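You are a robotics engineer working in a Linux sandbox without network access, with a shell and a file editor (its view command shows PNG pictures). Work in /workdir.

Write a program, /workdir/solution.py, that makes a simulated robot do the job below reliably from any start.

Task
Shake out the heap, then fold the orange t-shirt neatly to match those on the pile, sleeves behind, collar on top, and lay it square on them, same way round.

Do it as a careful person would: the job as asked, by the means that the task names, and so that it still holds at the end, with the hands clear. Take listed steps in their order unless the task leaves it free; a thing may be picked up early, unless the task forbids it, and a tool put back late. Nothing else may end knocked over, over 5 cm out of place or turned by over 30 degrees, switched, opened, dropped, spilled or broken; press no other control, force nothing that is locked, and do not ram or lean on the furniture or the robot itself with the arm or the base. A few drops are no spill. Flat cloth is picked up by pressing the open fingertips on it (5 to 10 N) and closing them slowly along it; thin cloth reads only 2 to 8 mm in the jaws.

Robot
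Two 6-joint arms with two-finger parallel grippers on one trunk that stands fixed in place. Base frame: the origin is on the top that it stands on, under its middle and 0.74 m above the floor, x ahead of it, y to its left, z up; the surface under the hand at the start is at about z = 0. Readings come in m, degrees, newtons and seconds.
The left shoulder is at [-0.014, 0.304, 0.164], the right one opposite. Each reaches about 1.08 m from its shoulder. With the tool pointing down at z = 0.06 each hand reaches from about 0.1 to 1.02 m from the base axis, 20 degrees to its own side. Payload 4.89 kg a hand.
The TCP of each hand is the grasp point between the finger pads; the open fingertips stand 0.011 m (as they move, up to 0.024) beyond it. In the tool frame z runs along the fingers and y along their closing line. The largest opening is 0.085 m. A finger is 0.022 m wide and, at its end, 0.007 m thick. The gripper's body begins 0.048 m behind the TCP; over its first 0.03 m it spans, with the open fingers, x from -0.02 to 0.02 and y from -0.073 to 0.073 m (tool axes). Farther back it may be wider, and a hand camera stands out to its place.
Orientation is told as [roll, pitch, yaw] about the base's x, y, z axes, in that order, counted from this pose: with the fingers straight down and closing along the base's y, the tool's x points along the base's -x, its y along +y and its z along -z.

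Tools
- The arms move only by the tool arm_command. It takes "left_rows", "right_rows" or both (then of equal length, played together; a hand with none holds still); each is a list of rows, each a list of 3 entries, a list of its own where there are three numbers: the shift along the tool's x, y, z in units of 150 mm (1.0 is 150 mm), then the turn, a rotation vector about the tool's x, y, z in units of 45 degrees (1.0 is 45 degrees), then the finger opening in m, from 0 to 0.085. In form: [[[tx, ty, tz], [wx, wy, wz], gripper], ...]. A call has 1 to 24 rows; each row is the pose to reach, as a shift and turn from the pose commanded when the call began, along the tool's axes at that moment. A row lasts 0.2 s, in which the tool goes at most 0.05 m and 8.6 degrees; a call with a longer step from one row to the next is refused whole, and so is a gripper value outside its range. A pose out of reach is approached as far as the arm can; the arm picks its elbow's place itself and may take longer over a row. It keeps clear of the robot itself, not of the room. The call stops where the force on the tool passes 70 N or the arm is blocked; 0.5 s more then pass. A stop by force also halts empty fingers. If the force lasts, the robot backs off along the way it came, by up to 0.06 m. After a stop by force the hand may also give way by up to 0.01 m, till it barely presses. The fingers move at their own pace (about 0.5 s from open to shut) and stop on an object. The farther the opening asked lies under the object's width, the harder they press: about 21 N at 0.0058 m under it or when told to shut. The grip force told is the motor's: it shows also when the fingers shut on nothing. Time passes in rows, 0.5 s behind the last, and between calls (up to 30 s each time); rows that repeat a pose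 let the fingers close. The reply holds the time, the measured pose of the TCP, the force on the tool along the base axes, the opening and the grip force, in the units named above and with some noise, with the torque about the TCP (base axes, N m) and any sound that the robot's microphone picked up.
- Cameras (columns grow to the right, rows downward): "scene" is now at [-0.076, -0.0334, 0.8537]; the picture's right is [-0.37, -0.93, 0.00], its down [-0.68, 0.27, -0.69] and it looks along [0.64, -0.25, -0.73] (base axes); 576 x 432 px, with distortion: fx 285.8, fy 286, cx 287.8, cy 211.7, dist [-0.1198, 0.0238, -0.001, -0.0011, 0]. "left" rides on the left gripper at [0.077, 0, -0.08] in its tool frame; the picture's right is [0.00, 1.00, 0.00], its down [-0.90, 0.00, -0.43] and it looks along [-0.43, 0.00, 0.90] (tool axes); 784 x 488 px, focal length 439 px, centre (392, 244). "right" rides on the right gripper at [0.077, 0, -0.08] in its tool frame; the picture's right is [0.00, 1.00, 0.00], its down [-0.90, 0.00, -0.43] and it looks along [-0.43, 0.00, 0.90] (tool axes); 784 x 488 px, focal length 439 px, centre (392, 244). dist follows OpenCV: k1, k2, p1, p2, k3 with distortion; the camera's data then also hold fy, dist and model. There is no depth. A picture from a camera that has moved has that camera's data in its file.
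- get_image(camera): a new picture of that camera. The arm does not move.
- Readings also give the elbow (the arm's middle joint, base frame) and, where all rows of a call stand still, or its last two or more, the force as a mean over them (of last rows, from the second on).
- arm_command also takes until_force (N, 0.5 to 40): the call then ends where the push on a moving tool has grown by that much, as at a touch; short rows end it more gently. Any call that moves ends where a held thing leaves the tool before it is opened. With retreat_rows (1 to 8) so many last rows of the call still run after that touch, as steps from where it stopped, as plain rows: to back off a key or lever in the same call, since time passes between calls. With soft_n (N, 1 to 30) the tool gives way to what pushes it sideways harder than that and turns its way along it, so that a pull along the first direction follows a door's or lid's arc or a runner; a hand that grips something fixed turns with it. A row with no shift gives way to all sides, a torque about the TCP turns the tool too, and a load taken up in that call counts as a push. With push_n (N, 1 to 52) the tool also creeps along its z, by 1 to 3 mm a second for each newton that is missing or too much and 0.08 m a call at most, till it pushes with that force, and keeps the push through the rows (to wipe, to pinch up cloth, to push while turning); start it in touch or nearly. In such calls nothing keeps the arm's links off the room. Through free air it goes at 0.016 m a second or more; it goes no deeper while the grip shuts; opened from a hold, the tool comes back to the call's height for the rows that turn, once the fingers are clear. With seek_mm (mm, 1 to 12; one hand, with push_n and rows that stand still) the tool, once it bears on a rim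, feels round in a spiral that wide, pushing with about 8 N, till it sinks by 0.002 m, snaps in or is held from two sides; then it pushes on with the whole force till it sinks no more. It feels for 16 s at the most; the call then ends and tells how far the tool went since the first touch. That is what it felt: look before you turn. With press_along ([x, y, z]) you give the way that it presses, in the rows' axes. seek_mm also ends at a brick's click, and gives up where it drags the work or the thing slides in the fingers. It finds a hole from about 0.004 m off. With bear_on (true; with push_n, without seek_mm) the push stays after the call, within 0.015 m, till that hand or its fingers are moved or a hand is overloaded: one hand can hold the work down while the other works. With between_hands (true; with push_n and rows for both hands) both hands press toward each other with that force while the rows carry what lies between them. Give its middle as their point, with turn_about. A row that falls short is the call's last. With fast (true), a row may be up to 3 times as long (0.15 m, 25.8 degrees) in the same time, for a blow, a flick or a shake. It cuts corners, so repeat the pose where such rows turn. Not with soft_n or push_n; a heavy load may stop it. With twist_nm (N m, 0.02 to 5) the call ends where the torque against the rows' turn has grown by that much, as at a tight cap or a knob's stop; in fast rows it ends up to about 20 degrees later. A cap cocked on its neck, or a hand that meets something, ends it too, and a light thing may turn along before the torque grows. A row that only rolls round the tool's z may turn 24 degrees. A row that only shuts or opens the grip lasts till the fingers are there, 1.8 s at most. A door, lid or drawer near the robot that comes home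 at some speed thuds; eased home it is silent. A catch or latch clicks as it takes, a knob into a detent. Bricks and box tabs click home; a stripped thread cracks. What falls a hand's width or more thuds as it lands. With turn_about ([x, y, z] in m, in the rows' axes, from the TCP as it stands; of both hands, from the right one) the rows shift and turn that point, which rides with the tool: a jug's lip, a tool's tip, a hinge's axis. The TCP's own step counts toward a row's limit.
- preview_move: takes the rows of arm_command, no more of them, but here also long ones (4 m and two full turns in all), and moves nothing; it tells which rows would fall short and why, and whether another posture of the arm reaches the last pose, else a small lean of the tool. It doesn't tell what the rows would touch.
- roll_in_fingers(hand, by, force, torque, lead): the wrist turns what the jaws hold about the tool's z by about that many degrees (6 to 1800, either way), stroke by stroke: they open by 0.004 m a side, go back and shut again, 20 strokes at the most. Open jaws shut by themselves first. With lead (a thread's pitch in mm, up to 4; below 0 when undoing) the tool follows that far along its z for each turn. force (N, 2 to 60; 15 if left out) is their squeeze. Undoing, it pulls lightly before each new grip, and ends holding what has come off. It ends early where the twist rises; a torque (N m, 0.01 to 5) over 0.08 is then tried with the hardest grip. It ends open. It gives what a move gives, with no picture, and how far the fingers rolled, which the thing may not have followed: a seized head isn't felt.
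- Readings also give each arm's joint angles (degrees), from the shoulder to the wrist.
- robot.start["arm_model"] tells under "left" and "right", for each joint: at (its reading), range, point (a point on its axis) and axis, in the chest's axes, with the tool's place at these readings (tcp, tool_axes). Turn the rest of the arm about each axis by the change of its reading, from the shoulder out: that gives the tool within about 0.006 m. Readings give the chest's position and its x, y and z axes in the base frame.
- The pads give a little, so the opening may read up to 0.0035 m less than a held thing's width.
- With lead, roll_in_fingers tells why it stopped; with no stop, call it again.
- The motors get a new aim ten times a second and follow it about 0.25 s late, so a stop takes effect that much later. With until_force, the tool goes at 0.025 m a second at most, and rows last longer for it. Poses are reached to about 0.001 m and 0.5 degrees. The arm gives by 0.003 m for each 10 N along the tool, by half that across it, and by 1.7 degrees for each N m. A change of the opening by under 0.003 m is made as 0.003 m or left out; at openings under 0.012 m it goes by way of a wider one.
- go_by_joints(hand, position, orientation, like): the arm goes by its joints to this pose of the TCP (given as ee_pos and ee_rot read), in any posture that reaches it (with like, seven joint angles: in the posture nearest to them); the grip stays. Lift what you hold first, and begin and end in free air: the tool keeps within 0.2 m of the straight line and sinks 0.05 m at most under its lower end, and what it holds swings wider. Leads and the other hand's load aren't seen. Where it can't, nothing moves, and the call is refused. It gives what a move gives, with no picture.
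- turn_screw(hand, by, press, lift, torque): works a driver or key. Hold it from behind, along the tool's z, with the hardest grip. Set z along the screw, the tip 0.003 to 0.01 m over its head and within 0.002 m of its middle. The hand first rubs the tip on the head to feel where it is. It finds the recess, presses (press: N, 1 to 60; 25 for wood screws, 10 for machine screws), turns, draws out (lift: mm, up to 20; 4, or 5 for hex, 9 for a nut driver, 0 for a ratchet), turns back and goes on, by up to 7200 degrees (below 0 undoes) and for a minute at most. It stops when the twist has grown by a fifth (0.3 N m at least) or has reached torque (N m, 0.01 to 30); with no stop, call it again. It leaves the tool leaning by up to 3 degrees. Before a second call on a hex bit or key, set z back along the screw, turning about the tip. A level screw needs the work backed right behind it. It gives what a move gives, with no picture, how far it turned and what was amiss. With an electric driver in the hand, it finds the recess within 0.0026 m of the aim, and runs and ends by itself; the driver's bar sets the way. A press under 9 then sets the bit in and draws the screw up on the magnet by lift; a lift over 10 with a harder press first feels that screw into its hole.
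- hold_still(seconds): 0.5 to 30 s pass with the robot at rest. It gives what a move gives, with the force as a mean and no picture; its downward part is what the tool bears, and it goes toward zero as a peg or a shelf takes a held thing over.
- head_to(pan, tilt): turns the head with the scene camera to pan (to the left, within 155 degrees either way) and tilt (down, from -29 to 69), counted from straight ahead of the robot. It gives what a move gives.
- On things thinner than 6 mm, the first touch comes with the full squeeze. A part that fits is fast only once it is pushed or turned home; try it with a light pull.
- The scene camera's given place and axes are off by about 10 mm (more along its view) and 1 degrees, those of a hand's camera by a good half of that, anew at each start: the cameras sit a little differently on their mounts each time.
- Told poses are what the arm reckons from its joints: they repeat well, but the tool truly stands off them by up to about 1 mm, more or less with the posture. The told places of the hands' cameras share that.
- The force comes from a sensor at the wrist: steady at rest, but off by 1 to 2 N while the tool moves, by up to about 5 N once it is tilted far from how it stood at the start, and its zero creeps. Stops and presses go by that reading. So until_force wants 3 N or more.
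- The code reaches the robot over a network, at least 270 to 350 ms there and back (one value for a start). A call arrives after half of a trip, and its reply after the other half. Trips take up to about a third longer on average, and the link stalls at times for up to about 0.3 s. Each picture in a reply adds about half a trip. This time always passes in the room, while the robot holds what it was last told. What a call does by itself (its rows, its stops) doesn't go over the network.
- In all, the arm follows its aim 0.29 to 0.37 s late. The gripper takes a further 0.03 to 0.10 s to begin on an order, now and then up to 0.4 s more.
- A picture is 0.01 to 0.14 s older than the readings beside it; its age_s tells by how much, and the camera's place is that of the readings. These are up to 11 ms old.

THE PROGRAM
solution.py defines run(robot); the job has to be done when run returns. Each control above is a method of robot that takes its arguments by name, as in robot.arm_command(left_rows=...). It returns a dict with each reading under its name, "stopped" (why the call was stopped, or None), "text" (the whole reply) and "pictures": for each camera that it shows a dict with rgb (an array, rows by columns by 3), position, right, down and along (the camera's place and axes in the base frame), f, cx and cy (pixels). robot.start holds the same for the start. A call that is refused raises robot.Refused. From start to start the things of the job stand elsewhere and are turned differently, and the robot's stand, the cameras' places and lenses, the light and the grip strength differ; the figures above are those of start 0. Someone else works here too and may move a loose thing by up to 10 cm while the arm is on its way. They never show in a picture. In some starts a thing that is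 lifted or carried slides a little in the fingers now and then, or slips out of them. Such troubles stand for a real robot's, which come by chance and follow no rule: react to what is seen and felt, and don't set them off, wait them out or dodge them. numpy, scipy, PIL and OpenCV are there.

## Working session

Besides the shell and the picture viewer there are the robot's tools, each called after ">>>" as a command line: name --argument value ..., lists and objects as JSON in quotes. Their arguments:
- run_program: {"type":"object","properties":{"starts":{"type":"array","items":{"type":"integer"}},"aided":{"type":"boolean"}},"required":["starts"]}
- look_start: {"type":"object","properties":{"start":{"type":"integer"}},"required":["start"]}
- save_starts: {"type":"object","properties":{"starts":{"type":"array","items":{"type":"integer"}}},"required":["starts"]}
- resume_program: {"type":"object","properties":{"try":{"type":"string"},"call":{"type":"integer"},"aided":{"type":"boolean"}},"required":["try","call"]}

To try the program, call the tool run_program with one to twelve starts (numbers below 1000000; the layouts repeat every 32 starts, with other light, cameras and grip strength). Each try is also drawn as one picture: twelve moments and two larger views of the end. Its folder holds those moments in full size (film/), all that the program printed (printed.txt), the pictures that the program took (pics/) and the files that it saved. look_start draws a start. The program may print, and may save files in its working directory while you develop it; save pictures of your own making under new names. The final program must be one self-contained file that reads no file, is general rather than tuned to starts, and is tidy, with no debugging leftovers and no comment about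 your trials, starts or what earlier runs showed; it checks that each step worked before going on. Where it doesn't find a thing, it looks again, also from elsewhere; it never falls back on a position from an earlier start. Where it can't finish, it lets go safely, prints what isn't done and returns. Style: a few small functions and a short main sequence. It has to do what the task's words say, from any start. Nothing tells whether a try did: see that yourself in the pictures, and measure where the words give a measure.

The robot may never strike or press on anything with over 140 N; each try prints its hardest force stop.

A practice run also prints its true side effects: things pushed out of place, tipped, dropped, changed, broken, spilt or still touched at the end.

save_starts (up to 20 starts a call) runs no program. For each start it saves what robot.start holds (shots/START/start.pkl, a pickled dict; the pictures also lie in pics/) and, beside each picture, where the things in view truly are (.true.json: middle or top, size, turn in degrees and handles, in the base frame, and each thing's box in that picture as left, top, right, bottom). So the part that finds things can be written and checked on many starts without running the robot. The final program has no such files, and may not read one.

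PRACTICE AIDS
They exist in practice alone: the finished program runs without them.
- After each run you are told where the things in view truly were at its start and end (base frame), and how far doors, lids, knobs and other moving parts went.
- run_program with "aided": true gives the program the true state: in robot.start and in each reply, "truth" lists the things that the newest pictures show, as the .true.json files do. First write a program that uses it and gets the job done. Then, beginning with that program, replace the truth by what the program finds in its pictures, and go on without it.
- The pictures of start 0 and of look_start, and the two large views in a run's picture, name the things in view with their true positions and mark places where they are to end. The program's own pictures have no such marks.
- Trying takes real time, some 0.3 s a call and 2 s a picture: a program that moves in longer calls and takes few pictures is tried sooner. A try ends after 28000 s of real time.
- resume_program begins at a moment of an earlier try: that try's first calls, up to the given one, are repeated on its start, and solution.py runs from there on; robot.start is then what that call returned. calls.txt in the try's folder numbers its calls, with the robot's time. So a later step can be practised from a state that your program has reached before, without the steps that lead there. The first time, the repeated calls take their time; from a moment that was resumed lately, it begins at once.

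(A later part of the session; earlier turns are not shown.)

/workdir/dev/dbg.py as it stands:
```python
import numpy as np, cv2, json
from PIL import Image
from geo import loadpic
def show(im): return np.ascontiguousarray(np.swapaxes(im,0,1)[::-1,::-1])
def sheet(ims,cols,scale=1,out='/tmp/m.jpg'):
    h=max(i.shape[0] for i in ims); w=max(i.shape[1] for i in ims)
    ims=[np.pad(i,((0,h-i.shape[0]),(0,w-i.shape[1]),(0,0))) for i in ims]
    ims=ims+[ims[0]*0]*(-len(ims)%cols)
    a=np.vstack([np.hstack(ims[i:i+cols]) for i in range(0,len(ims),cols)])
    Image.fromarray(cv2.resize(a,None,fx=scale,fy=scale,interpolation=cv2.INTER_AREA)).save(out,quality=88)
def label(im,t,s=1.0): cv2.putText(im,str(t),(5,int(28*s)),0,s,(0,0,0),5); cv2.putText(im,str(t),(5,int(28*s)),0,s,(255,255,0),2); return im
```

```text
[  560  60.0] hang | l [0.45  0.113 0.192] [-45.   0.   0.] F[-0.3, -0.6, -0.7] w0.0036 g20.7 r [ 0.766 -0.206  0.191] [-45. -19.  15.] F[-1.3, 1.4, -1.7] w0.004 g6.9 
[  624  63.1] laid | l [ 0.325 -0.012  0.015] [-45.   0.   0.] F[0.2, 0.5, -0.3] w0.0036 g20.7 r [ 0.643 -0.329  0.013] [-45.  -0.  -0.] F[0.5, 1.3, -1.4] w0.004 g6.6 
[  649  65.4] released | l [ 0.324 -0.012  0.124] [-45.   0.   0.] F[-0.3, 0.4, 0.4] w0.0304 g0.0 r [ 0.644 -0.329  0.123] [-45. -15.  10.] F[-0.3, 0.6, -0.8] w0.03 g0.0 
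[  664  70.5] view under2 | l [ 0.437 -0.018  0.469] [90. -0. 10.] F[-1.2, 0.5, 0.3] w0.0852 g0.0 r [ 0.435 -0.257  0.469] [-90.  -0. -10.] F[0.2, 0.6, -0.8] w0.0852 g0.0 
    {'own_corners': [[0.678, -0.311, 0.002], [0.762, -0.222, 0.001], [0.43, -0.017, 0.001], [0.475, 0.033, 0.006]], 'neck': [0.378, 0.066, 0.002], 'top_z': 0.021, 'lies_open': 0.6}
strip [-0.11510409  0.2102006 ] [0.09704153 0.26962803]
[  682  79.5] down | l [ 0.62  -0.032  0.006] [-45.   0.  -0.] F[-0.1, -0.4, -0.5] w0.04 g0.1 r [ 0.493 -0.16   0.007] [-45.  -0.  -0.] F[-0.1, -0.2, 0.0] w0.04 g0.1 
[  770  82.6] pinched | l [ 0.619 -0.034  0.004] [-45.  -0.   0.] F[-2.4, -1.8, 7.1] w0.0036 g20.8 r [ 0.494 -0.158  0.004] [-45.  -1.  -0.] F[2.2, 1.8, 7.1] w0.0044 g12.7 
[  916  89.9] over pile | l [0.11  0.152 0.311] [45. -9.  9.] F[1.1, -1.8, 1.0] w0.0036 g20.6 r [0.238 0.026 0.31 ] [45.  9. -9.] F[-2.0, 1.5, -0.4] w0.0032 g20.6 
[  992  93.6] placed | l [0.293 0.335 0.06 ] [45. 21. 33.] F[1.4, 1.4, 3.2] w0.0036 g20.4 r [0.419 0.208 0.06 ] [45. 33. 16.] F[-2.8, 1.1, -0.7] w0.0032 g20.6 
[ 1021  95.7] released | l [0.305 0.358 0.161] [45. 21. 33.] F[0.2, 4.0, 1.5] w0.0304 g0.1 r [0.442 0.218 0.162] [45. 33.  6.] F[-0.8, -0.5, -1.0] w0.0304 g0.0 
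[ 1035 102.7] view end | l [ 0.436 -0.018  0.47 ] [90. -0. 10.] F[-0.4, 1.0, 0.3] w0.0852 g0.1 r [ 0.436 -0.258  0.469] [-90.  -0. -10.] F[0.2, -0.1, -0.1] w0.0852 g0.2 
    {'own_corners': [[0.344, 0.084, 0.002], [0.154, 0.25, 0.002], [0.179, 0.203, 0.048], [0.287, 0.081, 0.049]], 'neck': [0.203, 0.101, 0.043], 'top_z': 0.084, 'lies_open': 0.37}
   tight right -0.015
pile []
.
.
.
.
.
.
.
.
.
.
.
.
.
.
.
.
.
.
.
.
.
.
.
.
.

start 11: the program ran to its end; ended at 105 s after 49 calls; force stops 0; side effects: none; picture: runs/006_start11/film.png
truly, at the start (base frame, m): orange t-shirt middle [0.46, -0.304, 0.002], its own corners (two of the hem, then the upper outer ends) [[0.522, -0.615, 0.002], [0.773, -0.35, 0.003], [0.556, -0.018, 0.003], [0.179, -0.416, 0.003]], the middle of its top edge [0.297, -0.15, 0.002], 100% lying open; folded orange t-shirt middle [0.255, 0.205, 0.031], turned 142.0 degrees; folded orange t-shirt middle [0.253, 0.189, 0.01], turned 139.0 degrees
truly, at the end (base frame, m): orange t-shirt middle [0.292, 0.218, 0.049], its own corners (two of the hem, then the upper outer ends) [[0.299, 0.105, 0.047], [0.171, 0.253, 0.045], [0.211, 0.205, 0.042], [0.298, 0.114, 0.056]], the middle of its top edge [0.199, 0.115, 0.043], 36% lying open; folded orange t-shirt middle [0.255, 0.205, 0.031], turned 142.0 degrees; folded orange t-shirt middle [0.253, 0.189, 0.01], turned 139.0 degrees
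.3] down | l [0.325 0.004 0.   ] [-45.  -0.   0.] F[-1.3, 0.9, 4.6] w0.0403 g0.8 r [ 0.642 -0.313  0.001] [-45.  -0.  -0.] F[-0.4, 0.0, 3.7] w0.04 g0.6 
[  453  52.2] pinched | l [0.325 0.004 0.002] [-45.  -0.  -0.] F[-0.3, 1.2, 10.0] w0.0031 g41.4 r [ 0.643 -0.314  0.002] [-45.  -0.  -0.] F[0.7, 0.0, 8.4] w0.004 g11.0 
[  525  54.8] hang | l [0.444 0.124 0.191] [-45.   0.   0.] F[0.1, -0.3, -1.0] w0.0028 g41.9 r [ 0.762 -0.192  0.19 ] [-45. -25.  10.] F[0.7, -0.9, -0.5] w0.004 g11.0 
   tight right -0.009
[  621  58.7] laid | l [0.321 0.001 0.014] [-45. -21. -21.] F[0.3, 0.0, -0.2] w0.0028 g42.4 r [ 0.638 -0.317  0.013] [-45. -21. -21.] F[0.1, -0.4, 0.2] w0.004 g11.2 
[  656  60.7] released | l [ 0.306 -0.013  0.118] [-45. -21. -21.] F[0.6, 1.0, -0.5] w0.0301 g0.1 r [ 0.624 -0.331  0.118] [-45. -31. -16.] F[0.6, -1.0, -1.1] w0.0301 g0.0 
[  672  66.6] view under2 | l [ 0.432 -0.009  0.47 ] [90.  0. 10.] F[-0.3, 0.0, -1.0] w0.0853 g0.1 r [ 0.432 -0.249  0.47 ] [-90.  -0. -10.] F[0.6, -0.4, -0.3] w0.0849 g0.1 
    {'own_corners': [[0.678, -0.294, 0.001], [0.756, -0.212, 0.001], [0.421, -0.017, 0.001], [0.472, 0.048, 0.005]], 'neck': [0.371, 0.078, 0.002], 'top_z': 0.023, 'lies_open': 0.58}
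strip [-0.1219835   0.21006893] [0.09019682 0.26947681]
[  692  75.6] down | l [ 0.611 -0.025  0.003] [-45.   0.  -0.] F[-0.4, 0.4, 2.1] w0.0403 g0.4 r [ 0.484 -0.153  0.002] [-45.   0.   0.] F[-0.6, -0.4, 4.9] w0.0409 g0.6 
[  732  76.9] pinched | l [ 0.609 -0.026  0.004] [-45.   0.   0.] F[-2.4, -3.2, 5.1] w0.0047 g41.4 r [ 0.485 -0.151  0.004] [-45.  -0.  -0.] F[5.0, 3.1, 5.0] w0.0037 g41.6 
[  921  84.2] over pile | l [0.104 0.161 0.31 ] [46. -9.  9.] F[4.4, -4.6, -1.1] w0.0047 g41.5 r [0.232 0.036 0.309] [46.  9. -9.] F[-4.5, 5.4, 0.7] w0.0037 g41.6 
[ 1015  88.1] placed | l [0.284 0.345 0.061] [46. 26. 33.] F[4.6, -7.8, 0.0] w0.0043 g41.6 r [0.414 0.218 0.061] [45. 33. 16.] F[-5.9, 6.6, 1.9] w0.0037 g42.3 
[ 1061  90.7] released | l [0.3   0.368 0.161] [46. 26. 33.] F[-1.3, -1.6, -0.1] w0.0295 g0.0 r [0.438 0.226 0.162] [45. 23. 12.] F[1.0, 0.2, 0.8] w0.0304 g0.1 
[ 1076  97.7] view end | l [ 0.431 -0.007  0.47 ] [90.  0. 10.] F[-1.0, 0.3, -0.8] w0.0853 g0.1 r [ 0.431 -0.247  0.47 ] [-90.   0. -10.] F[0.8, -0.2, -0.3] w0.0849 g0.0 
    {'own_corners': [[0.299, 0.105, 0.047], [0.171, 0.253, 0.045], [0.211, 0.205, 0.042], [0.298, 0.114, 0.056]], 'neck': [0.199, 0.115, 0.043], 'top_z': 0.086, 'lies_open': 0.36}
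pile []
.
.
.
.
.
.
.
.
.
.
.
.
.
.
.
.
.
.
.
.
.
.
.
.
.

start 23: the program ran to its end; ended at 105 s after 48 calls; force stops 2, the hardest at 70 N; side effects: none; picture: runs/006_start23/film.png
truly, at the start (base frame, m): orange t-shirt middle [0.459, -0.316, 0.002], its own corners (two of the hem, then the upper outer ends) [[0.513, -0.629, 0.002], [0.771, -0.371, 0.003], [0.564, -0.032, 0.002], [0.175, -0.419, 0.003]], the middle of its top edge [0.301, -0.157, 0.002], 100% lying open; folded orange t-shirt middle [0.245, 0.207, 0.031], turned 132.0 degrees; folded orange t-shirt middle [0.239, 0.2, 0.01], turned 129.0 degrees
truly, at the end (base frame, m): orange t-shirt middle [0.459, -0.316, 0.002], its own corners (two of the hem, then the upper outer ends) [[0.513, -0.629, 0.002], [0.771, -0.371, 0.003], [0.564, -0.032, 0.002], [0.175, -0.419, 0.002]], the middle of its top edge [0.301, -0.157, 0.002], 100% lying open; folded orange t-shirt middle [0.245, 0.207, 0.031], turned 132.0 degrees; folded orange t-shirt middle [0.239, 0.2, 0.01], turned 129.0 degrees
.133] [-45. -46. -12.] F[-0.7, 1.5, 1.8] w0.03 g0.1  right hand out of reach, approached as far as the arm can: row 4 (row 4: the arm would meet the other arm; short by 0.032 m and 3.0 degrees)
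[  129  60.9] SHORT right [  0.614  -0.5     0.2   -45.555 -51.107  -6.826   0.03 ] | l [ 0.307 -0.181  0.172] [-45. -16. -16.] F[0.2, 1.7, -0.4] w0.03 g0.1 r [ 0.614 -0.5    0.133] [-45. -46. -12.] F[-0.7, 1.5, 1.8] w0.03 g0.1  right hand out of reach, approached as far as the arm can: row 4 (row 4: the arm would meet the other arm; short by 0.032 m and 3.0 degrees)
[  129  60.9] released | l [ 0.307 -0.181  0.172] [-45. -16. -16.] F[0.2, 1.7, -0.4] w0.03 g0.1 r [ 0.614 -0.5    0.133] [-45. -46. -12.] F[-0.7, 1.5, 1.8] w0.03 g0.1  right hand out of reach, approached as far as the arm can: row 4 (row 4: the arm would meet the other arm; short by 0.032 m and 3.0 degrees)
[  145  66.7] view under2 | l [ 0.453 -0.034  0.471] [90. -0. 10.] F[-0.9, -0.4, 0.1] w0.0851 g0.0 r [ 0.453 -0.275  0.47 ] [-90.  -0. -10.] F[-0.5, 0.3, 0.0] w0.0851 g0.1 
    {'own_corners': [[0.513, -0.629, 0.002], [0.771, -0.371, 0.003], [0.564, -0.032, 0.002], [0.175, -0.419, 0.002]], 'neck': [0.301, -0.157, 0.002], 'top_z': 0.009, 'lies_open': 1.0}
strip [-0.17859308  0.21055354] [0.1763104  0.26943855]
[  157  75.7] down | l [ 0.587 -0.218  0.007] [-45.  -0.   0.] F[0.2, 0.0, 0.7] w0.04 g0.0 r [ 0.357 -0.445  0.006] [-45.  -0.   0.] F[0.1, 0.2, 0.6] w0.04 g0.0 
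[  191  78.2] pinched | l [ 0.588 -0.218  0.002] [-45.  -0.   0.] F[-0.8, 1.0, 6.7] w0.0 g22.6 r [ 0.358 -0.445  0.001] [-45.  -0.   0.] F[-1.1, 1.6, 8.7] w0.0 g23.4 
[  226  85.7] over pile | l [0.079 0.188 0.311] [45. -8.  8.] F[0.2, 0.6, 0.1] w0.0 g22.9 r [ 0.306 -0.04   0.31 ] [45.  9. -8.] F[-0.2, 0.2, -0.6] w0.0 g22.8 
[  235  89.8] placed | l [0.259 0.37  0.059] [45. 32. 23.] F[-0.5, -2.2, 1.9] w0.0 g22.3 r [0.489 0.141 0.06 ] [45. 33. 16.] F[-0.1, -0.5, -2.3] w0.0 g23.0 
[  237  91.8] released | l [0.279 0.384 0.16 ] [45. 31. 23.] F[0.5, -1.8, 1.2] w0.03 g0.0 r [0.511 0.151 0.162] [45. 28. 11.] F[0.2, -0.1, -1.4] w0.03 g0.0 
[  253  97.7] view end | l [ 0.457 -0.033  0.47 ] [90.  0. 10.] F[0.1, -0.6, 0.4] w0.0851 g0.2 r [ 0.454 -0.274  0.47 ] [-90.  -0. -10.] F[-0.5, 0.8, 0.1] w0.0848 g0.0 
    {'own_corners': [[0.513, -0.629, 0.002], [0.771, -0.371, 0.003], [0.564, -0.032, 0.002], [0.175, -0.419, 0.002]], 'neck': [0.301, -0.157, 0.002], 'top_z': 0.007, 'lies_open': 1.0}
pile []
.
.
.
.
.
.
.
.
.
.
.
.
.
.
.
.
.
.
.
.
.
.
.
.
.

start 6: the program ran to its end; ended at 115 s after 50 calls; force stops 1, the hardest at 70 N; side effects: none; picture: runs/006_start6/film.png
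truly, at the start (base frame, m): orange t-shirt middle [0.456, -0.112, 0.035], its own corners (two of the hem, then the upper outer ends) [[0.394, -0.164, 0.002], [0.438, -0.099, 0.002], [0.536, -0.168, 0.001], [0.361, -0.102, 0.004]], the middle of its top edge [0.55, -0.094, 0.001], 17% lying open; folded orange t-shirt middle [0.213, 0.223, 0.031], turned 131.0 degrees; folded orange t-shirt middle [0.206, 0.217, 0.01], turned 128.0 degrees
truly, at the end (base frame, m): orange t-shirt middle [0.497, -0.032, 0.008], its own corners (two of the hem, then the upper outer ends) [[0.332, 0.211, 0.046], [0.401, -0.063, 0.012], [0.726, -0.125, 0.001], [0.273, -0.06, 0.006]], the middle of its top edge [0.507, -0.215, 0.004], 57% lying open
    0.441] [-43.  -0.   0.] F[1.5, -1.3, -0.6] w0.0032 g30.9 r [ 0.394 -0.371  0.439] [-43.  -0.  -0.] F[-1.5, 1.5, -0.3] w0.0048 g31.3 
    {'name': 'orange t-shirt', 'centre': [0.218, -0.2, 0.345], 'corners': [[0.413, -0.364, 0.409], [-0.002, 0.019, 0.448], [-0.002, 0.019, 0.448], [0.411, -0.385, 0.446]], 'top_z': 0.468, 'own_corners': [[-0.001, 0.019, 0.437], [0.17, -0.178, 0.265], [0.382, -0.358, 0.45], [0.12, -0.12, 0.143]], 'lies_open': 0.12, 'neck': [0.317, -0.299, 0.217]}
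[ 1213 105.3] STOPPED | l [0.339 0.208 0.042] [-42.   1.   0.] F[1.5, -1.3, 3.8] w0.0032 g30.4 r [ 0.718 -0.162  0.037] [-43. -11.   2.] F[-1.5, 1.2, -0.8] w0.0048 g30.8 stopped in row 15 (left hand): the force on the tool passed its limit at 70 N (the readings are from after the stop); the commanded pose is now the measured one
[ 1213 105.3] SHORT left [  0.361   0.222   0.015 -42.778   0.      0.      0.   ] | l [0.339 0.208 0.042] [-42.   1.   0.] F[1.5, -1.3, 3.8] w0.0032 g30.4 r [ 0.718 -0.162  0.037] [-43. -11.   2.] F[-1.5, 1.2, -0.8] w0.0048 g30.8 stopped in row 15 (left hand): the force on the tool passed its limit at 70 N (the readings are from after the stop); the commanded pose is now the measured one
[ 1213 105.3] SHORT right [  0.739  -0.149   0.015 -42.778  -5.      0.      0.   ] | l [0.339 0.208 0.042] [-42.   1.   0.] F[1.5, -1.3, 3.8] w0.0032 g30.4 r [ 0.718 -0.162  0.037] [-43. -11.   2.] F[-1.5, 1.2, -0.8] w0.0048 g30.8 stopped in row 15 (left hand): the force on the tool passed its limit at 70 N (the readings are from after the stop); the commanded pose is now the measured one
[ 1213 105.3] laid | l [0.339 0.208 0.042] [-42.   1.   0.] F[1.5, -1.3, 3.8] w0.0032 g30.4 r [ 0.718 -0.162  0.037] [-43. -11.   2.] F[-1.5, 1.2, -0.8] w0.0048 g30.8 stopped in row 15 (left hand): the force on the tool passed its limit at 70 N (the readings are from after the stop); the commanded pose is now the measured one
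[ 1247 108.3] released | l [0.339 0.209 0.15 ] [-42.   1.   0.] F[-0.3, 0.0, -0.2] w0.0304 g0.1 r [ 0.711 -0.162  0.15 ] [-43. -25.  17.] F[-0.3, 0.3, 0.7] w0.03 g0.0 
[ 1262 113.4] view diag | l [0.36  0.012 0.47 ] [90.  0. 10.] F[-0.3, -0.7, 0.3] w0.0853 g0.1 r [ 0.36  -0.227  0.469] [-90.  -0. -10.] F[-1.0, -0.2, -0.8] w0.0853 g0.0 
    {'own_corners': [[0.332, 0.211, 0.046], [0.401, -0.063, 0.012], [0.726, -0.125, 0.001], [0.273, -0.06, 0.006]], 'neck': [0.507, -0.215, 0.004], 'top_z': 0.046, 'lies_open': 0.57}
.
.
.
.
.
.
.
.
.
.
.
.
.
.
.
.
.
.
.
.
.
.
.
.
.

start 12: the program ran to its end; ended at 109 s after 49 calls; force stops 0; side effects: none; picture: runs/006_start12/film.png
truly, at the start (base frame, m): orange t-shirt middle [0.478, -0.162, 0.038], its own corners (two of the hem, then the upper outer ends) [[0.423, -0.125, 0.002], [0.476, -0.135, 0.002], [0.558, -0.234, 0.001], [0.417, -0.204, 0.001]], the middle of its top edge [0.5, -0.197, 0.052], 16% lying open; folded orange t-shirt middle [0.247, 0.208, 0.031], turned 141.0 degrees; folded orange t-shirt middle [0.245, 0.193, 0.01], turned 139.0 degrees
truly, at the end (base frame, m): orange t-shirt middle [0.65, -0.067, 0.015], its own corners (two of the hem, then the upper outer ends) [[0.504, 0.067, 0.002], [0.511, 0.152, 0.003], [0.744, -0.131, 0.035], [0.764, -0.115, 0.047]], the middle of its top edge [0.698, -0.124, 0.034], 36% lying open
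.125] [-15. -25.  10.] F[-0.8, -0.5, -0.3] w0.0304 g0.1 
[ 1066  79.4] view rope1 | l [ 0.444 -0.027  0.471] [90.  0. 10.] F[0.0, -0.3, 0.5] w0.0853 g0.0 r [ 0.444 -0.265  0.47 ] [-90.  -0. -10.] F[-0.9, 0.2, -0.1] w0.0853 g0.0 
    {'own_corners': [[0.531, -0.046, 0.002], [0.459, -0.105, 0.025], [0.776, -0.235, 0.028], [0.783, -0.223, 0.028]], 'neck': [0.735, -0.214, 0.047], 'top_z': 0.069, 'lies_open': 0.29}
[ 1094  87.0] down | l [ 0.476 -0.116  0.003] [-12.  -0.   0.] F[0.1, 0.1, 8.0] w0.0403 g1.0 r [ 0.808 -0.217  0.006] [-13.  -5.   1.] F[-2.1, -0.6, 10.2] w0.0403 g2.2 
[ 1146  88.9] pinched | l [ 0.476 -0.116  0.004] [-12.  -1.  -0.] F[1.2, 1.9, 15.2] w0.0057 g27.6 r [ 0.809 -0.217  0.007] [-12.  -5.   1.] F[-2.2, -2.9, 21.7] w0.0088 g38.7 
span 0.3475520004765301
[ 1221  92.9] SHORT right [  0.412  -0.347   0.44  -40.415   0.      0.      0.   ] | l [ 0.172 -0.099  0.438] [-40.   1.   0.] F[0.4, -0.6, -0.5] w0.0048 g24.4 r [ 0.411 -0.347  0.427] [-40.  -0.  -0.] F[-0.9, 0.1, -0.6] w0.008 g36.9 
[ 1221  92.9] hang | l [ 0.172 -0.099  0.438] [-40.   1.   0.] F[0.4, -0.6, -0.5] w0.0048 g24.4 r [ 0.411 -0.347  0.427] [-40.  -0.  -0.] F[-0.9, 0.1, -0.6] w0.008 g36.9 
   span 0.348 pull 0.71
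   span 0.373 pull 1.98
[ 1264  96.0] shaken | l [ 0.158 -0.092  0.44 ] [-41.   0.   0.] F[1.0, -0.5, -0.2] w0.0048 g23.7 r [ 0.421 -0.356  0.441] [-41.   0.   0.] F[-1.2, 0.9, -1.1] w0.008 g37.2 
    {'name': 'orange t-shirt', 'centre': [0.325, -0.262, 0.394], 'corners': [[0.153, -0.069, 0.431], [0.138, -0.082, 0.445], [0.401, -0.396, 0.384], [0.445, -0.37, 0.445]], 'top_z': 0.486, 'own_corners': [[0.211, -0.107, 0.325], [0.145, -0.074, 0.435], [0.395, -0.346, 0.448], [0.405, -0.346, 0.469]], 'lies_open': 0.18, 'neck': [0.349, -0.334, 0.409]}
[ 1315 100.4] laid | l [0.503 0.127 0.015] [-40.   0.   0.] F[0.1, -1.0, 1.1] w0.0048 g23.9 r [ 0.77  -0.135  0.017] [-40.  -0.   0.] F[-1.6, 0.6, 0.2] w0.008 g36.9 
[ 1330 102.6] released | l [0.503 0.127 0.124] [-40.  -0.   0.] F[0.0, -0.3, 0.5] w0.03 g0.1 r [ 0.77  -0.136  0.127] [-40. -10.  10.] F[-0.5, -0.2, -0.9] w0.03 g0.0 
[ 1344 107.6] view diag | l [ 0.445 -0.028  0.47 ] [90. -0. 10.] F[0.3, 0.5, -0.1] w0.0853 g0.1 r [ 0.444 -0.267  0.47 ] [-90.  -0. -10.] F[-0.2, 0.6, -0.1] w0.0853 g0.0 
    {'own_corners': [[0.504, 0.067, 0.002], [0.511, 0.152, 0.003], [0.744, -0.131, 0.035], [0.764, -0.115, 0.047]], 'neck': [0.698, -0.124, 0.034], 'top_z': 0.065, 'lies_open': 0.36}
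.
.
.
.
.
.
.
.
.
.
.
.
.
.
.
.
.
.
.
.
.
.
.
.
.

start 19: the program ran to its end; ended at 111 s after 49 calls; force stops 0; side effects: none; picture: runs/006_start19/film.png
truly, at the start (base frame, m): orange t-shirt middle [0.456, -0.135, 0.035], its own corners (two of the hem, then the upper outer ends) [[0.518, -0.083, 0.002], [0.474, -0.148, 0.002], [0.376, -0.079, 0.001], [0.551, -0.145, 0.004]], the middle of its top edge [0.362, -0.153, 0.001], 17% lying open
truly, at the end (base frame, m): orange t-shirt middle [0.527, 0.058, 0.01], its own corners (two of the hem, then the upper outer ends) [[0.779, -0.142, 0.014], [0.468, -0.12, 0.009], [0.407, 0.222, 0.006], [0.423, -0.034, 0.008]], the middle of its top edge [0.438, 0.235, 0.026], 44% lying open
3.1] laid | l [0.351 0.3   0.35 ] [0. 0. 0.] F[0.2, -0.1, 0.1] w0.0852 g0.1 r [ 0.749 -0.164  0.017] [-10.  -5.   0.] F[-0.9, 0.1, 1.4] w0.004 g2.9 
[  828  75.3] released | l [0.35 0.3  0.35] [0. 0. 0.] F[-0.1, -0.2, 0.1] w0.0852 g0.0 r [ 0.745 -0.164  0.127] [-10. -30.  10.] F[-2.4, -1.0, 0.8] w0.0304 g0.1 
[  844  79.5] view rope1 | l [0.407 0.035 0.47 ] [90.  0. 10.] F[0.2, -0.4, -0.3] w0.0852 g0.1 r [ 0.409 -0.204  0.47 ] [-90.  -0. -10.] F[0.1, -0.2, 0.5] w0.0852 g0.1 
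    {'own_corners': [[0.789, -0.175, 0.033], [0.501, -0.105, 0.028], [0.333, -0.004, 0.001], [0.43, -0.141, 0.029]], 'neck': [0.34, -0.016, 0.032], 'top_z': 0.044, 'lies_open': 0.35}
[  874  88.0] down | l [ 0.325 -0.027  0.003] [-13.  -0.  -0.] F[0.0, 1.0, 11.5] w0.0384 g3.0 r [ 0.788 -0.176  0.002] [-13. -15.   3.] F[-1.3, -0.4, 1.8] w0.04 g0.3 
[  924  89.9] pinched | l [ 0.325 -0.028  0.004] [-13.  -0.   0.] F[0.5, 2.7, 20.8] w0.0067 g11.6 r [ 0.789 -0.176  0.003] [-13. -15.   3.] F[-2.3, -0.7, 3.7] w0.0036 g20.4 
span 0.4879226643392255
[ 1015  94.1] hang | l [0.083 0.015 0.434] [-41.   1.  -0.] F[0.6, -0.9, -0.1] w0.0048 g20.7 r [ 0.422 -0.331  0.439] [-41.  -0.   0.] F[-0.8, 1.0, -0.3] w0.0036 g20.5 
   span 0.488 pull 1.17
   span 0.513 pull 1.98
[ 1069  97.2] shaken | l [0.072 0.023 0.441] [-41.  -0.  -0.] F[0.5, -0.7, 0.0] w0.0048 g20.6 r [ 0.432 -0.343  0.44 ] [-41.   0.   0.] F[-1.0, 0.1, -0.3] w0.0036 g20.7 
    {'name': 'orange t-shirt', 'centre': [0.216, -0.127, 0.385], 'corners': [[0.443, -0.353, 0.454], [0.08, 0.047, 0.447], [0.038, 0.012, 0.398], [0.443, -0.353, 0.454]], 'top_z': 0.466, 'own_corners': [[0.44, -0.349, 0.458], [0.275, -0.207, 0.205], [0.078, 0.027, 0.416], [0.193, -0.144, 0.259]], 'lies_open': 0.19, 'neck': [0.082, 0.017, 0.446]}
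[ 1137 101.7] laid | l [0.422 0.238 0.015] [-41.  -0.  -0.] F[-0.2, -0.3, 0.3] w0.0048 g20.8 r [ 0.78  -0.126  0.016] [-40.  -5.   0.] F[-1.6, 0.0, 0.5] w0.0036 g20.5 
[ 1158 104.0] released | l [0.422 0.238 0.125] [-41.  -0.   0.] F[-0.1, -0.3, -0.5] w0.03 g0.1 r [ 0.777 -0.126  0.126] [-40. -30.  10.] F[-2.0, -1.2, 0.1] w0.0304 g0.1 
[ 1169 109.0] view diag | l [0.408 0.035 0.47 ] [90.  0. 10.] F[0.6, -0.3, -0.1] w0.0852 g0.0 r [ 0.407 -0.203  0.469] [-90.  -0. -10.] F[0.5, 0.0, 0.2] w0.0848 g0.1 
    {'own_corners': [[0.779, -0.142, 0.014], [0.468, -0.12, 0.009], [0.407, 0.222, 0.006], [0.423, -0.034, 0.008]], 'neck': [0.438, 0.235, 0.026], 'top_z': 0.043, 'lies_open': 0.44}
.
.
.
.
.
.
.
.
.
.
.
.
.
.
.
.
.
.
.
.
.
.
.
.
.

start 13: the program ran to its end; ended at 108 s after 50 calls; force stops 0; side effects: none; picture: runs/006_start13/film.png
truly, at the start (base frame, m): orange t-shirt middle [0.478, -0.162, 0.038], its own corners (two of the hem, then the upper outer ends) [[0.423, -0.125, 0.002], [0.476, -0.135, 0.002], [0.558, -0.234, 0.001], [0.417, -0.204, 0.001]], the middle of its top edge [0.5, -0.197, 0.052], 16% lying open; folded orange t-shirt middle [0.271, 0.189, 0.031], turned 134.0 degrees; folded orange t-shirt middle [0.266, 0.181, 0.01], turned 132.0 degrees
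truly, at the end (base frame, m): orange t-shirt middle [0.266, -0.001, 0.022], its own corners (two of the hem, then the upper outer ends) [[0.438, 0.163, 0.013], [0.214, 0.067, 0.024], [0.18, -0.179, 0.003], [0.213, -0.001, 0.001]], the middle of its top edge [0.193, -0.06, 0.001], 28% lying open
 F[0.4, -0.7, 0.0] w0.0851 g0.2 r [ 0.755 -0.212  0.016] [ 1. -5.  0.] F[-2.2, 0.2, 5.4] w0.0051 g30.5 
[  887  70.1] released | l [0.349 0.299 0.349] [0. 0. 0.] F[0.8, -0.3, -0.1] w0.0851 g0.1 r [ 0.752 -0.212  0.124] [  1. -25.  10.] F[0.4, -0.1, 0.5] w0.03 g0.1 
[  903  74.4] view rope1 | l [ 0.417 -0.018  0.469] [90.  0. 10.] F[0.2, 0.1, 0.1] w0.0851 g0.0 r [ 0.418 -0.255  0.47 ] [-90.  -0. -10.] F[0.3, 0.3, -1.1] w0.0851 g0.1 
    {'own_corners': [[0.45, -0.103, 0.002], [0.416, -0.186, 0.023], [0.684, -0.221, 0.018], [0.532, -0.112, 0.035]], 'neck': [0.734, -0.205, 0.031], 'top_z': 0.061, 'lies_open': 0.29}
[  920  82.0] down | l [ 0.454 -0.128  0.002] [-12.  -0.   0.] F[0.4, 0.7, 5.1] w0.0409 g0.0 r [ 0.817 -0.216  0.001] [-12. -10.   2.] F[0.1, -0.1, 0.4] w0.0401 g0.1 
[  956  83.8] pinched | l [ 0.453 -0.129  0.003] [-12.  -0.   0.] F[0.0, -1.7, 11.4] w0.004 g30.5 r [ 0.817 -0.215  0.002] [-12. -10.   2.] F[0.0, -0.2, 0.3] w0.0 g23.2 
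span 0.3747689127369484
[ 1024  87.8] hang | l [ 0.129 -0.085  0.436] [-43.   0.  -0.] F[0.5, -0.2, -1.0] w0.0036 g31.1 r [ 0.396 -0.349  0.438] [-43.  -0.  -0.] F[0.3, -0.2, -0.6] w0.0 g23.5 
   span 0.375 pull 0.07
   span 0.4 pull 0.21
   span 0.425 pull 0.57
   span 0.45 pull 0.64
[ 1087  94.2] shaken | l [ 0.093 -0.049  0.44 ] [-43.  -0.  -0.] F[0.2, -0.2, -1.1] w0.0036 g30.2 r [ 0.432 -0.382  0.44 ] [-43.   0.  -0.] F[-0.1, -0.1, -0.5] w0.0 g23.6 
    {'name': 'orange t-shirt', 'centre': [0.121, -0.072, 0.185], 'corners': [[0.15, 0.018, 0.102], [0.033, -0.047, 0.195], [0.124, -0.192, 0.008], [0.18, -0.147, 0.002]], 'top_z': 0.454, 'own_corners': [[0.092, -0.047, 0.425], [0.035, -0.051, 0.184], [0.138, -0.189, 0.003], [0.183, -0.039, 0.101]], 'lies_open': 0.13, 'neck': [0.163, -0.063, 0.006]}
[ 1136  98.7] laid | l [0.438 0.171 0.014] [-43.  -0.  -0.] F[-0.2, 0.1, 0.5] w0.0036 g30.4 r [ 0.777 -0.161  0.014] [-43.  -5.   0.] F[-0.2, -0.1, 0.1] w0.0 g23.3 
[ 1155 100.8] released | l [0.439 0.172 0.125] [-43.  -0.   0.] F[0.8, 0.3, -0.1] w0.0296 g0.0 r [ 0.774 -0.161  0.125] [-43. -25.   5.] F[0.3, -0.2, 0.5] w0.03 g0.0 
[ 1167 105.7] view diag | l [ 0.418 -0.017  0.47 ] [90.  0. 10.] F[0.3, -0.4, -0.1] w0.0851 g0.1 r [ 0.415 -0.256  0.468] [-90.  -1. -10.] F[0.4, 0.1, -0.8] w0.0847 g0.2 
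    {'own_corners': [[0.438, 0.163, 0.013], [0.214, 0.067, 0.024], [0.18, -0.179, 0.003], [0.213, -0.001, 0.001]], 'neck': [0.193, -0.06, 0.001], 'top_z': 0.058, 'lies_open': 0.28}
.
.
.
.
.
.
.
.
.
.
.
.
.
.
.
.
.
.
.
.
.
.
.
.
.

start 20: the program ran to its end; ended at 106 s after 48 calls; force stops 0; side effects: none; picture: runs/006_start20/film.png
truly, at the start (base frame, m): orange t-shirt middle [0.54, -0.191, 0.038], its own corners (two of the hem, then the upper outer ends) [[0.595, -0.229, 0.002], [0.542, -0.218, 0.002], [0.46, -0.119, 0.001], [0.601, -0.149, 0.001]], the middle of its top edge [0.518, -0.156, 0.052], 16% lying open; folded orange t-shirt middle [0.277, 0.172, 0.031], turned 129.0 degrees; folded orange t-shirt middle [0.269, 0.167, 0.01], turned 127.0 degrees
truly, at the end (base frame, m): orange t-shirt middle [0.621, -0.058, 0.012], its own corners (two of the hem, then the upper outer ends) [[0.829, -0.184, 0.035], [0.635, -0.032, 0.033], [0.458, 0.094, 0.01], [0.505, -0.226, 0.004]], the middle of its top edge [0.484, 0.042, 0.023], 43% lying open
0.] F[-0.1, -0.1, 0.1] w0.0851 g0.0 r [ 0.796 -0.266  0.017] [-41.  -5.   0.] F[-0.8, 0.4, 0.4] w0.0033 g38.1 
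[  700  70.2] released | l [0.35  0.299 0.348] [ 0. -0.  0.] F[0.1, 0.1, 0.6] w0.0851 g0.1 r [ 0.793 -0.266  0.126] [-41. -25.   5.] F[-0.5, 0.1, 0.3] w0.0304 g0.1 
[  711  74.5] view rope1 | l [ 0.456 -0.062  0.47 ] [90. -0. 10.] F[-0.9, -0.5, 0.1] w0.0851 g0.1 r [ 0.458 -0.301  0.47 ] [-90.  -0. -10.] F[0.1, 0.5, -0.7] w0.0851 g0.0 
    {'own_corners': [[0.787, -0.25, 0.029], [0.56, -0.206, 0.033], [0.453, -0.126, 0.001], [0.509, -0.192, 0.035]], 'neck': [0.429, -0.239, 0.002], 'top_z': 0.062, 'lies_open': 0.33}
[  736  82.7] down | l [ 0.378 -0.164  0.   ] [-14.  -0.   0.] F[0.2, 0.3, 1.2] w0.04 g0.2 r [ 0.806 -0.285  0.002] [-14.  -0.   0.] F[-0.9, 0.1, 4.2] w0.0405 g0.5 
[  766  83.9] pinched | l [ 0.378 -0.164  0.001] [-14.   0.   0.] F[-0.5, -0.5, 2.5] w0.004 g38.0 r [ 0.806 -0.285  0.004] [-14.  -0.  -0.] F[-2.4, -0.7, 9.6] w0.0108 g20.7 
span 0.44453656237633216
[  866  88.0] hang | l [ 0.146 -0.095  0.438] [-45.   0.  -0.] F[0.1, -0.4, -0.6] w0.004 g37.3 r [ 0.454 -0.413  0.437] [-44.   0.   0.] F[-0.8, 0.2, -1.3] w0.0088 g35.4 
   span 0.445 pull 0.53
   span 0.47 pull 0.87
   span 0.495 pull 2.54
[  951  92.5] shaken | l [ 0.13  -0.075  0.441] [-45.   0.  -0.] F[1.6, -1.7, -0.4] w0.004 g37.5 r [ 0.471 -0.433  0.439] [-44.   0.  -0.] F[-1.5, 1.2, -0.3] w0.0088 g35.3 
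    {'name': 'orange t-shirt', 'centre': [0.292, -0.25, 0.399], 'corners': [[0.177, -0.071, 0.357], [0.122, -0.066, 0.45], [0.485, -0.455, 0.447], [0.49, -0.446, 0.447]], 'top_z': 0.471, 'own_corners': [[0.461, -0.404, 0.441], [0.279, -0.248, 0.452], [0.169, -0.071, 0.355], [0.319, -0.304, 0.199]], 'lies_open': 0.16, 'neck': [0.172, -0.126, 0.364]}
[ 1037  97.0] laid | l [0.482 0.134 0.014] [-44.  -0.  -0.] F[1.1, -1.1, 0.2] w0.004 g37.4 r [ 0.823 -0.224  0.016] [-45.  -5.   0.] F[-1.6, 1.6, 0.1] w0.0088 g35.9 
[ 1065  99.3] released | l [0.482 0.135 0.124] [-44.  -0.  -0.] F[-0.2, 0.4, 0.0] w0.0299 g0.0 r [ 0.82  -0.225  0.126] [-45. -25.   5.] F[-0.1, 0.6, -0.2] w0.0299 g0.1 
[ 1081 104.3] view diag | l [ 0.459 -0.061  0.471] [90.  0. 10.] F[-0.5, -0.2, 0.1] w0.0851 g0.0 r [ 0.459 -0.303  0.471] [-90.   0. -10.] F[0.3, 0.7, -0.6] w0.0847 g0.0 
    {'own_corners': [[0.829, -0.184, 0.035], [0.635, -0.032, 0.033], [0.458, 0.094, 0.01], [0.505, -0.226, 0.004]], 'neck': [0.484, 0.042, 0.023], 'top_z': 0.046, 'lies_open': 0.43}
.
.
.
.
.
.
.
.
.
.
.
.
.
.
.
.
.
.
.
.
.
.
.
.
.

start 27: the program ran to its end; ended at 103 s after 48 calls; force stops 0; side effects: none; picture: runs/006_start27/film.png
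truly, at the start (base frame, m): orange t-shirt middle [0.505, -0.155, 0.038], its own corners (two of the hem, then the upper outer ends) [[0.56, -0.193, 0.002], [0.507, -0.183, 0.002], [0.425, -0.084, 0.001], [0.566, -0.114, 0.001]], the middle of its top edge [0.483, -0.121, 0.052], 16% lying open; folded orange t-shirt middle [0.256, 0.171, 0.031], turned 137.0 degrees; folded orange t-shirt middle [0.253, 0.162, 0.01], turned 134.0 degrees
truly, at the end (base frame, m): orange t-shirt middle [0.556, -0.037, 0.008], its own corners (two of the hem, then the upper outer ends) [[0.786, -0.181, 0.025], [0.518, -0.158, 0.006], [0.445, 0.183, 0.038], [0.475, -0.239, 0.002]], the middle of its top edge [0.386, 0.022, 0.002], 52% lying open
, -0.5, -0.4] w0.0852 g0.0 r [ 0.757 -0.227  0.011] [-27.  -4.   0.] F[-0.4, 0.3, 0.1] w0.0032 g17.0 
[  721  67.7] released | l [0.349 0.3   0.349] [0. 0. 0.] F[0.6, -0.3, -0.3] w0.0852 g0.1 r [ 0.753 -0.227  0.122] [-27. -25.  10.] F[0.9, -1.7, -1.8] w0.0304 g0.1 
[  733  71.8] view rope1 | l [ 0.424 -0.022  0.47 ] [90. -0. 10.] F[-0.1, 0.0, -0.1] w0.0852 g0.1 r [ 0.424 -0.262  0.47 ] [-90.   0. -10.] F[0.5, 0.8, -0.1] w0.0852 g0.0 
    {'own_corners': [[0.757, -0.24, 0.024], [0.596, -0.223, 0.002], [0.321, -0.108, 0.034], [0.473, -0.062, 0.018]], 'neck': [0.402, -0.183, 0.002], 'top_z': 0.041, 'lies_open': 0.4}
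[  754  79.5] down | l [ 0.314 -0.104  0.003] [-13.  -0.   0.] F[-1.5, 0.7, 7.6] w0.0404 g1.4 r [ 0.768 -0.231  0.001] [-13.   0.  -0.] F[-0.1, 0.7, 2.2] w0.04 g0.6 
[  803  81.3] pinched | l [ 0.315 -0.103  0.004] [-13.  -0.  -0.] F[0.8, 3.2, 14.2] w0.0072 g13.7 r [ 0.768 -0.232  0.002] [-14.   0.   0.] F[-1.0, -0.5, 5.4] w0.0056 g31.8 
span 0.4717345734296156
[  903  85.4] hang | l [ 0.107 -0.044  0.436] [-44.   1.   0.] F[0.2, 0.2, -0.4] w0.0067 g11.6 r [ 0.429 -0.386  0.437] [-43.   0.   0.] F[0.3, 0.4, -0.8] w0.0056 g31.5 
   span 0.472 pull 0.04
   span 0.497 pull 0.85
   span 0.522 pull 2.56
[  985  89.5] shaken | l [ 0.086 -0.029  0.441] [-44.   0.   0.] F[1.4, -0.9, -0.6] w0.0067 g11.5 r [ 0.448 -0.403  0.441] [-44.  -0.   0.] F[-0.6, 1.8, -1.1] w0.0056 g31.1 
    {'name': 'orange t-shirt', 'centre': [0.257, -0.209, 0.366], 'corners': [[0.459, -0.413, 0.446], [0.076, -0.018, 0.451], [0.076, -0.018, 0.451], [0.431, -0.414, 0.431]], 'top_z': 0.466, 'own_corners': [[0.445, -0.402, 0.449], [0.283, -0.257, 0.259], [0.089, -0.033, 0.461], [0.311, -0.27, 0.156]], 'lies_open': 0.18, 'neck': [0.133, -0.105, 0.291]}
[ 1059  93.9] laid | l [0.435 0.186 0.015] [-44.   0.   0.] F[0.9, -1.3, 0.0] w0.0067 g11.5 r [ 0.797 -0.19   0.013] [-43.  -5.   0.] F[-1.2, 0.9, -0.7] w0.0056 g31.4 
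[ 1083  96.0] released | l [0.434 0.186 0.125] [-44.  -0.  -0.] F[-0.6, -0.3, -0.8] w0.0295 g0.0 r [ 0.794 -0.191  0.125] [-44. -25.  15.] F[0.8, -2.4, -1.7] w0.0295 g0.1 
[ 1094 101.0] view diag | l [ 0.425 -0.023  0.469] [90.  0. 10.] F[-0.4, -0.3, -0.5] w0.0852 g0.0 r [ 0.423 -0.262  0.47 ] [-90.   0. -10.] F[0.2, 0.4, -0.6] w0.0852 g0.0 
    {'own_corners': [[0.786, -0.181, 0.025], [0.518, -0.158, 0.006], [0.445, 0.183, 0.038], [0.475, -0.239, 0.002]], 'neck': [0.386, 0.022, 0.002], 'top_z': 0.041, 'lies_open': 0.52}
.
.
.
.
.
.
.
.
.
.
.
.
.
.
.
.
.
.
.
.
.
.
.
.
.
```

```bash
cd /workdir; cat > dev/tops.py <<'E'
import sys, glob, numpy as np, cv2
sys.path.insert(0,'/workdir/dev')
from PIL import Image
from dbg import sheet, label
# usage: tops.py scale cols files...
sc,cols=float(sys.argv[1]),int(sys.argv[2]); ims=[]
for f in sys.argv[3:]:
    im=np.array(Image.open(f).convert('RGB'))[40:480,140:680].copy()
    ims.append(label(im,f.split('start')[1].split('/')[0]+' '+f.split('/')[-1][3:-4],.8))
sheet(ims,cols,sc)
E
python3 dev/tops.py 0.72 4 runs/006_start{4,7,8}/top0[2-5]*.png; cp /tmp/m.jpg /tmp/a.jpg; python3 dev/tops.py 0.95 3 runs/006_start{10,11}/top0[2-5]*.png; cp /tmp/m.jpg /tmp/b.jpg
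```

```text
(no output)
```

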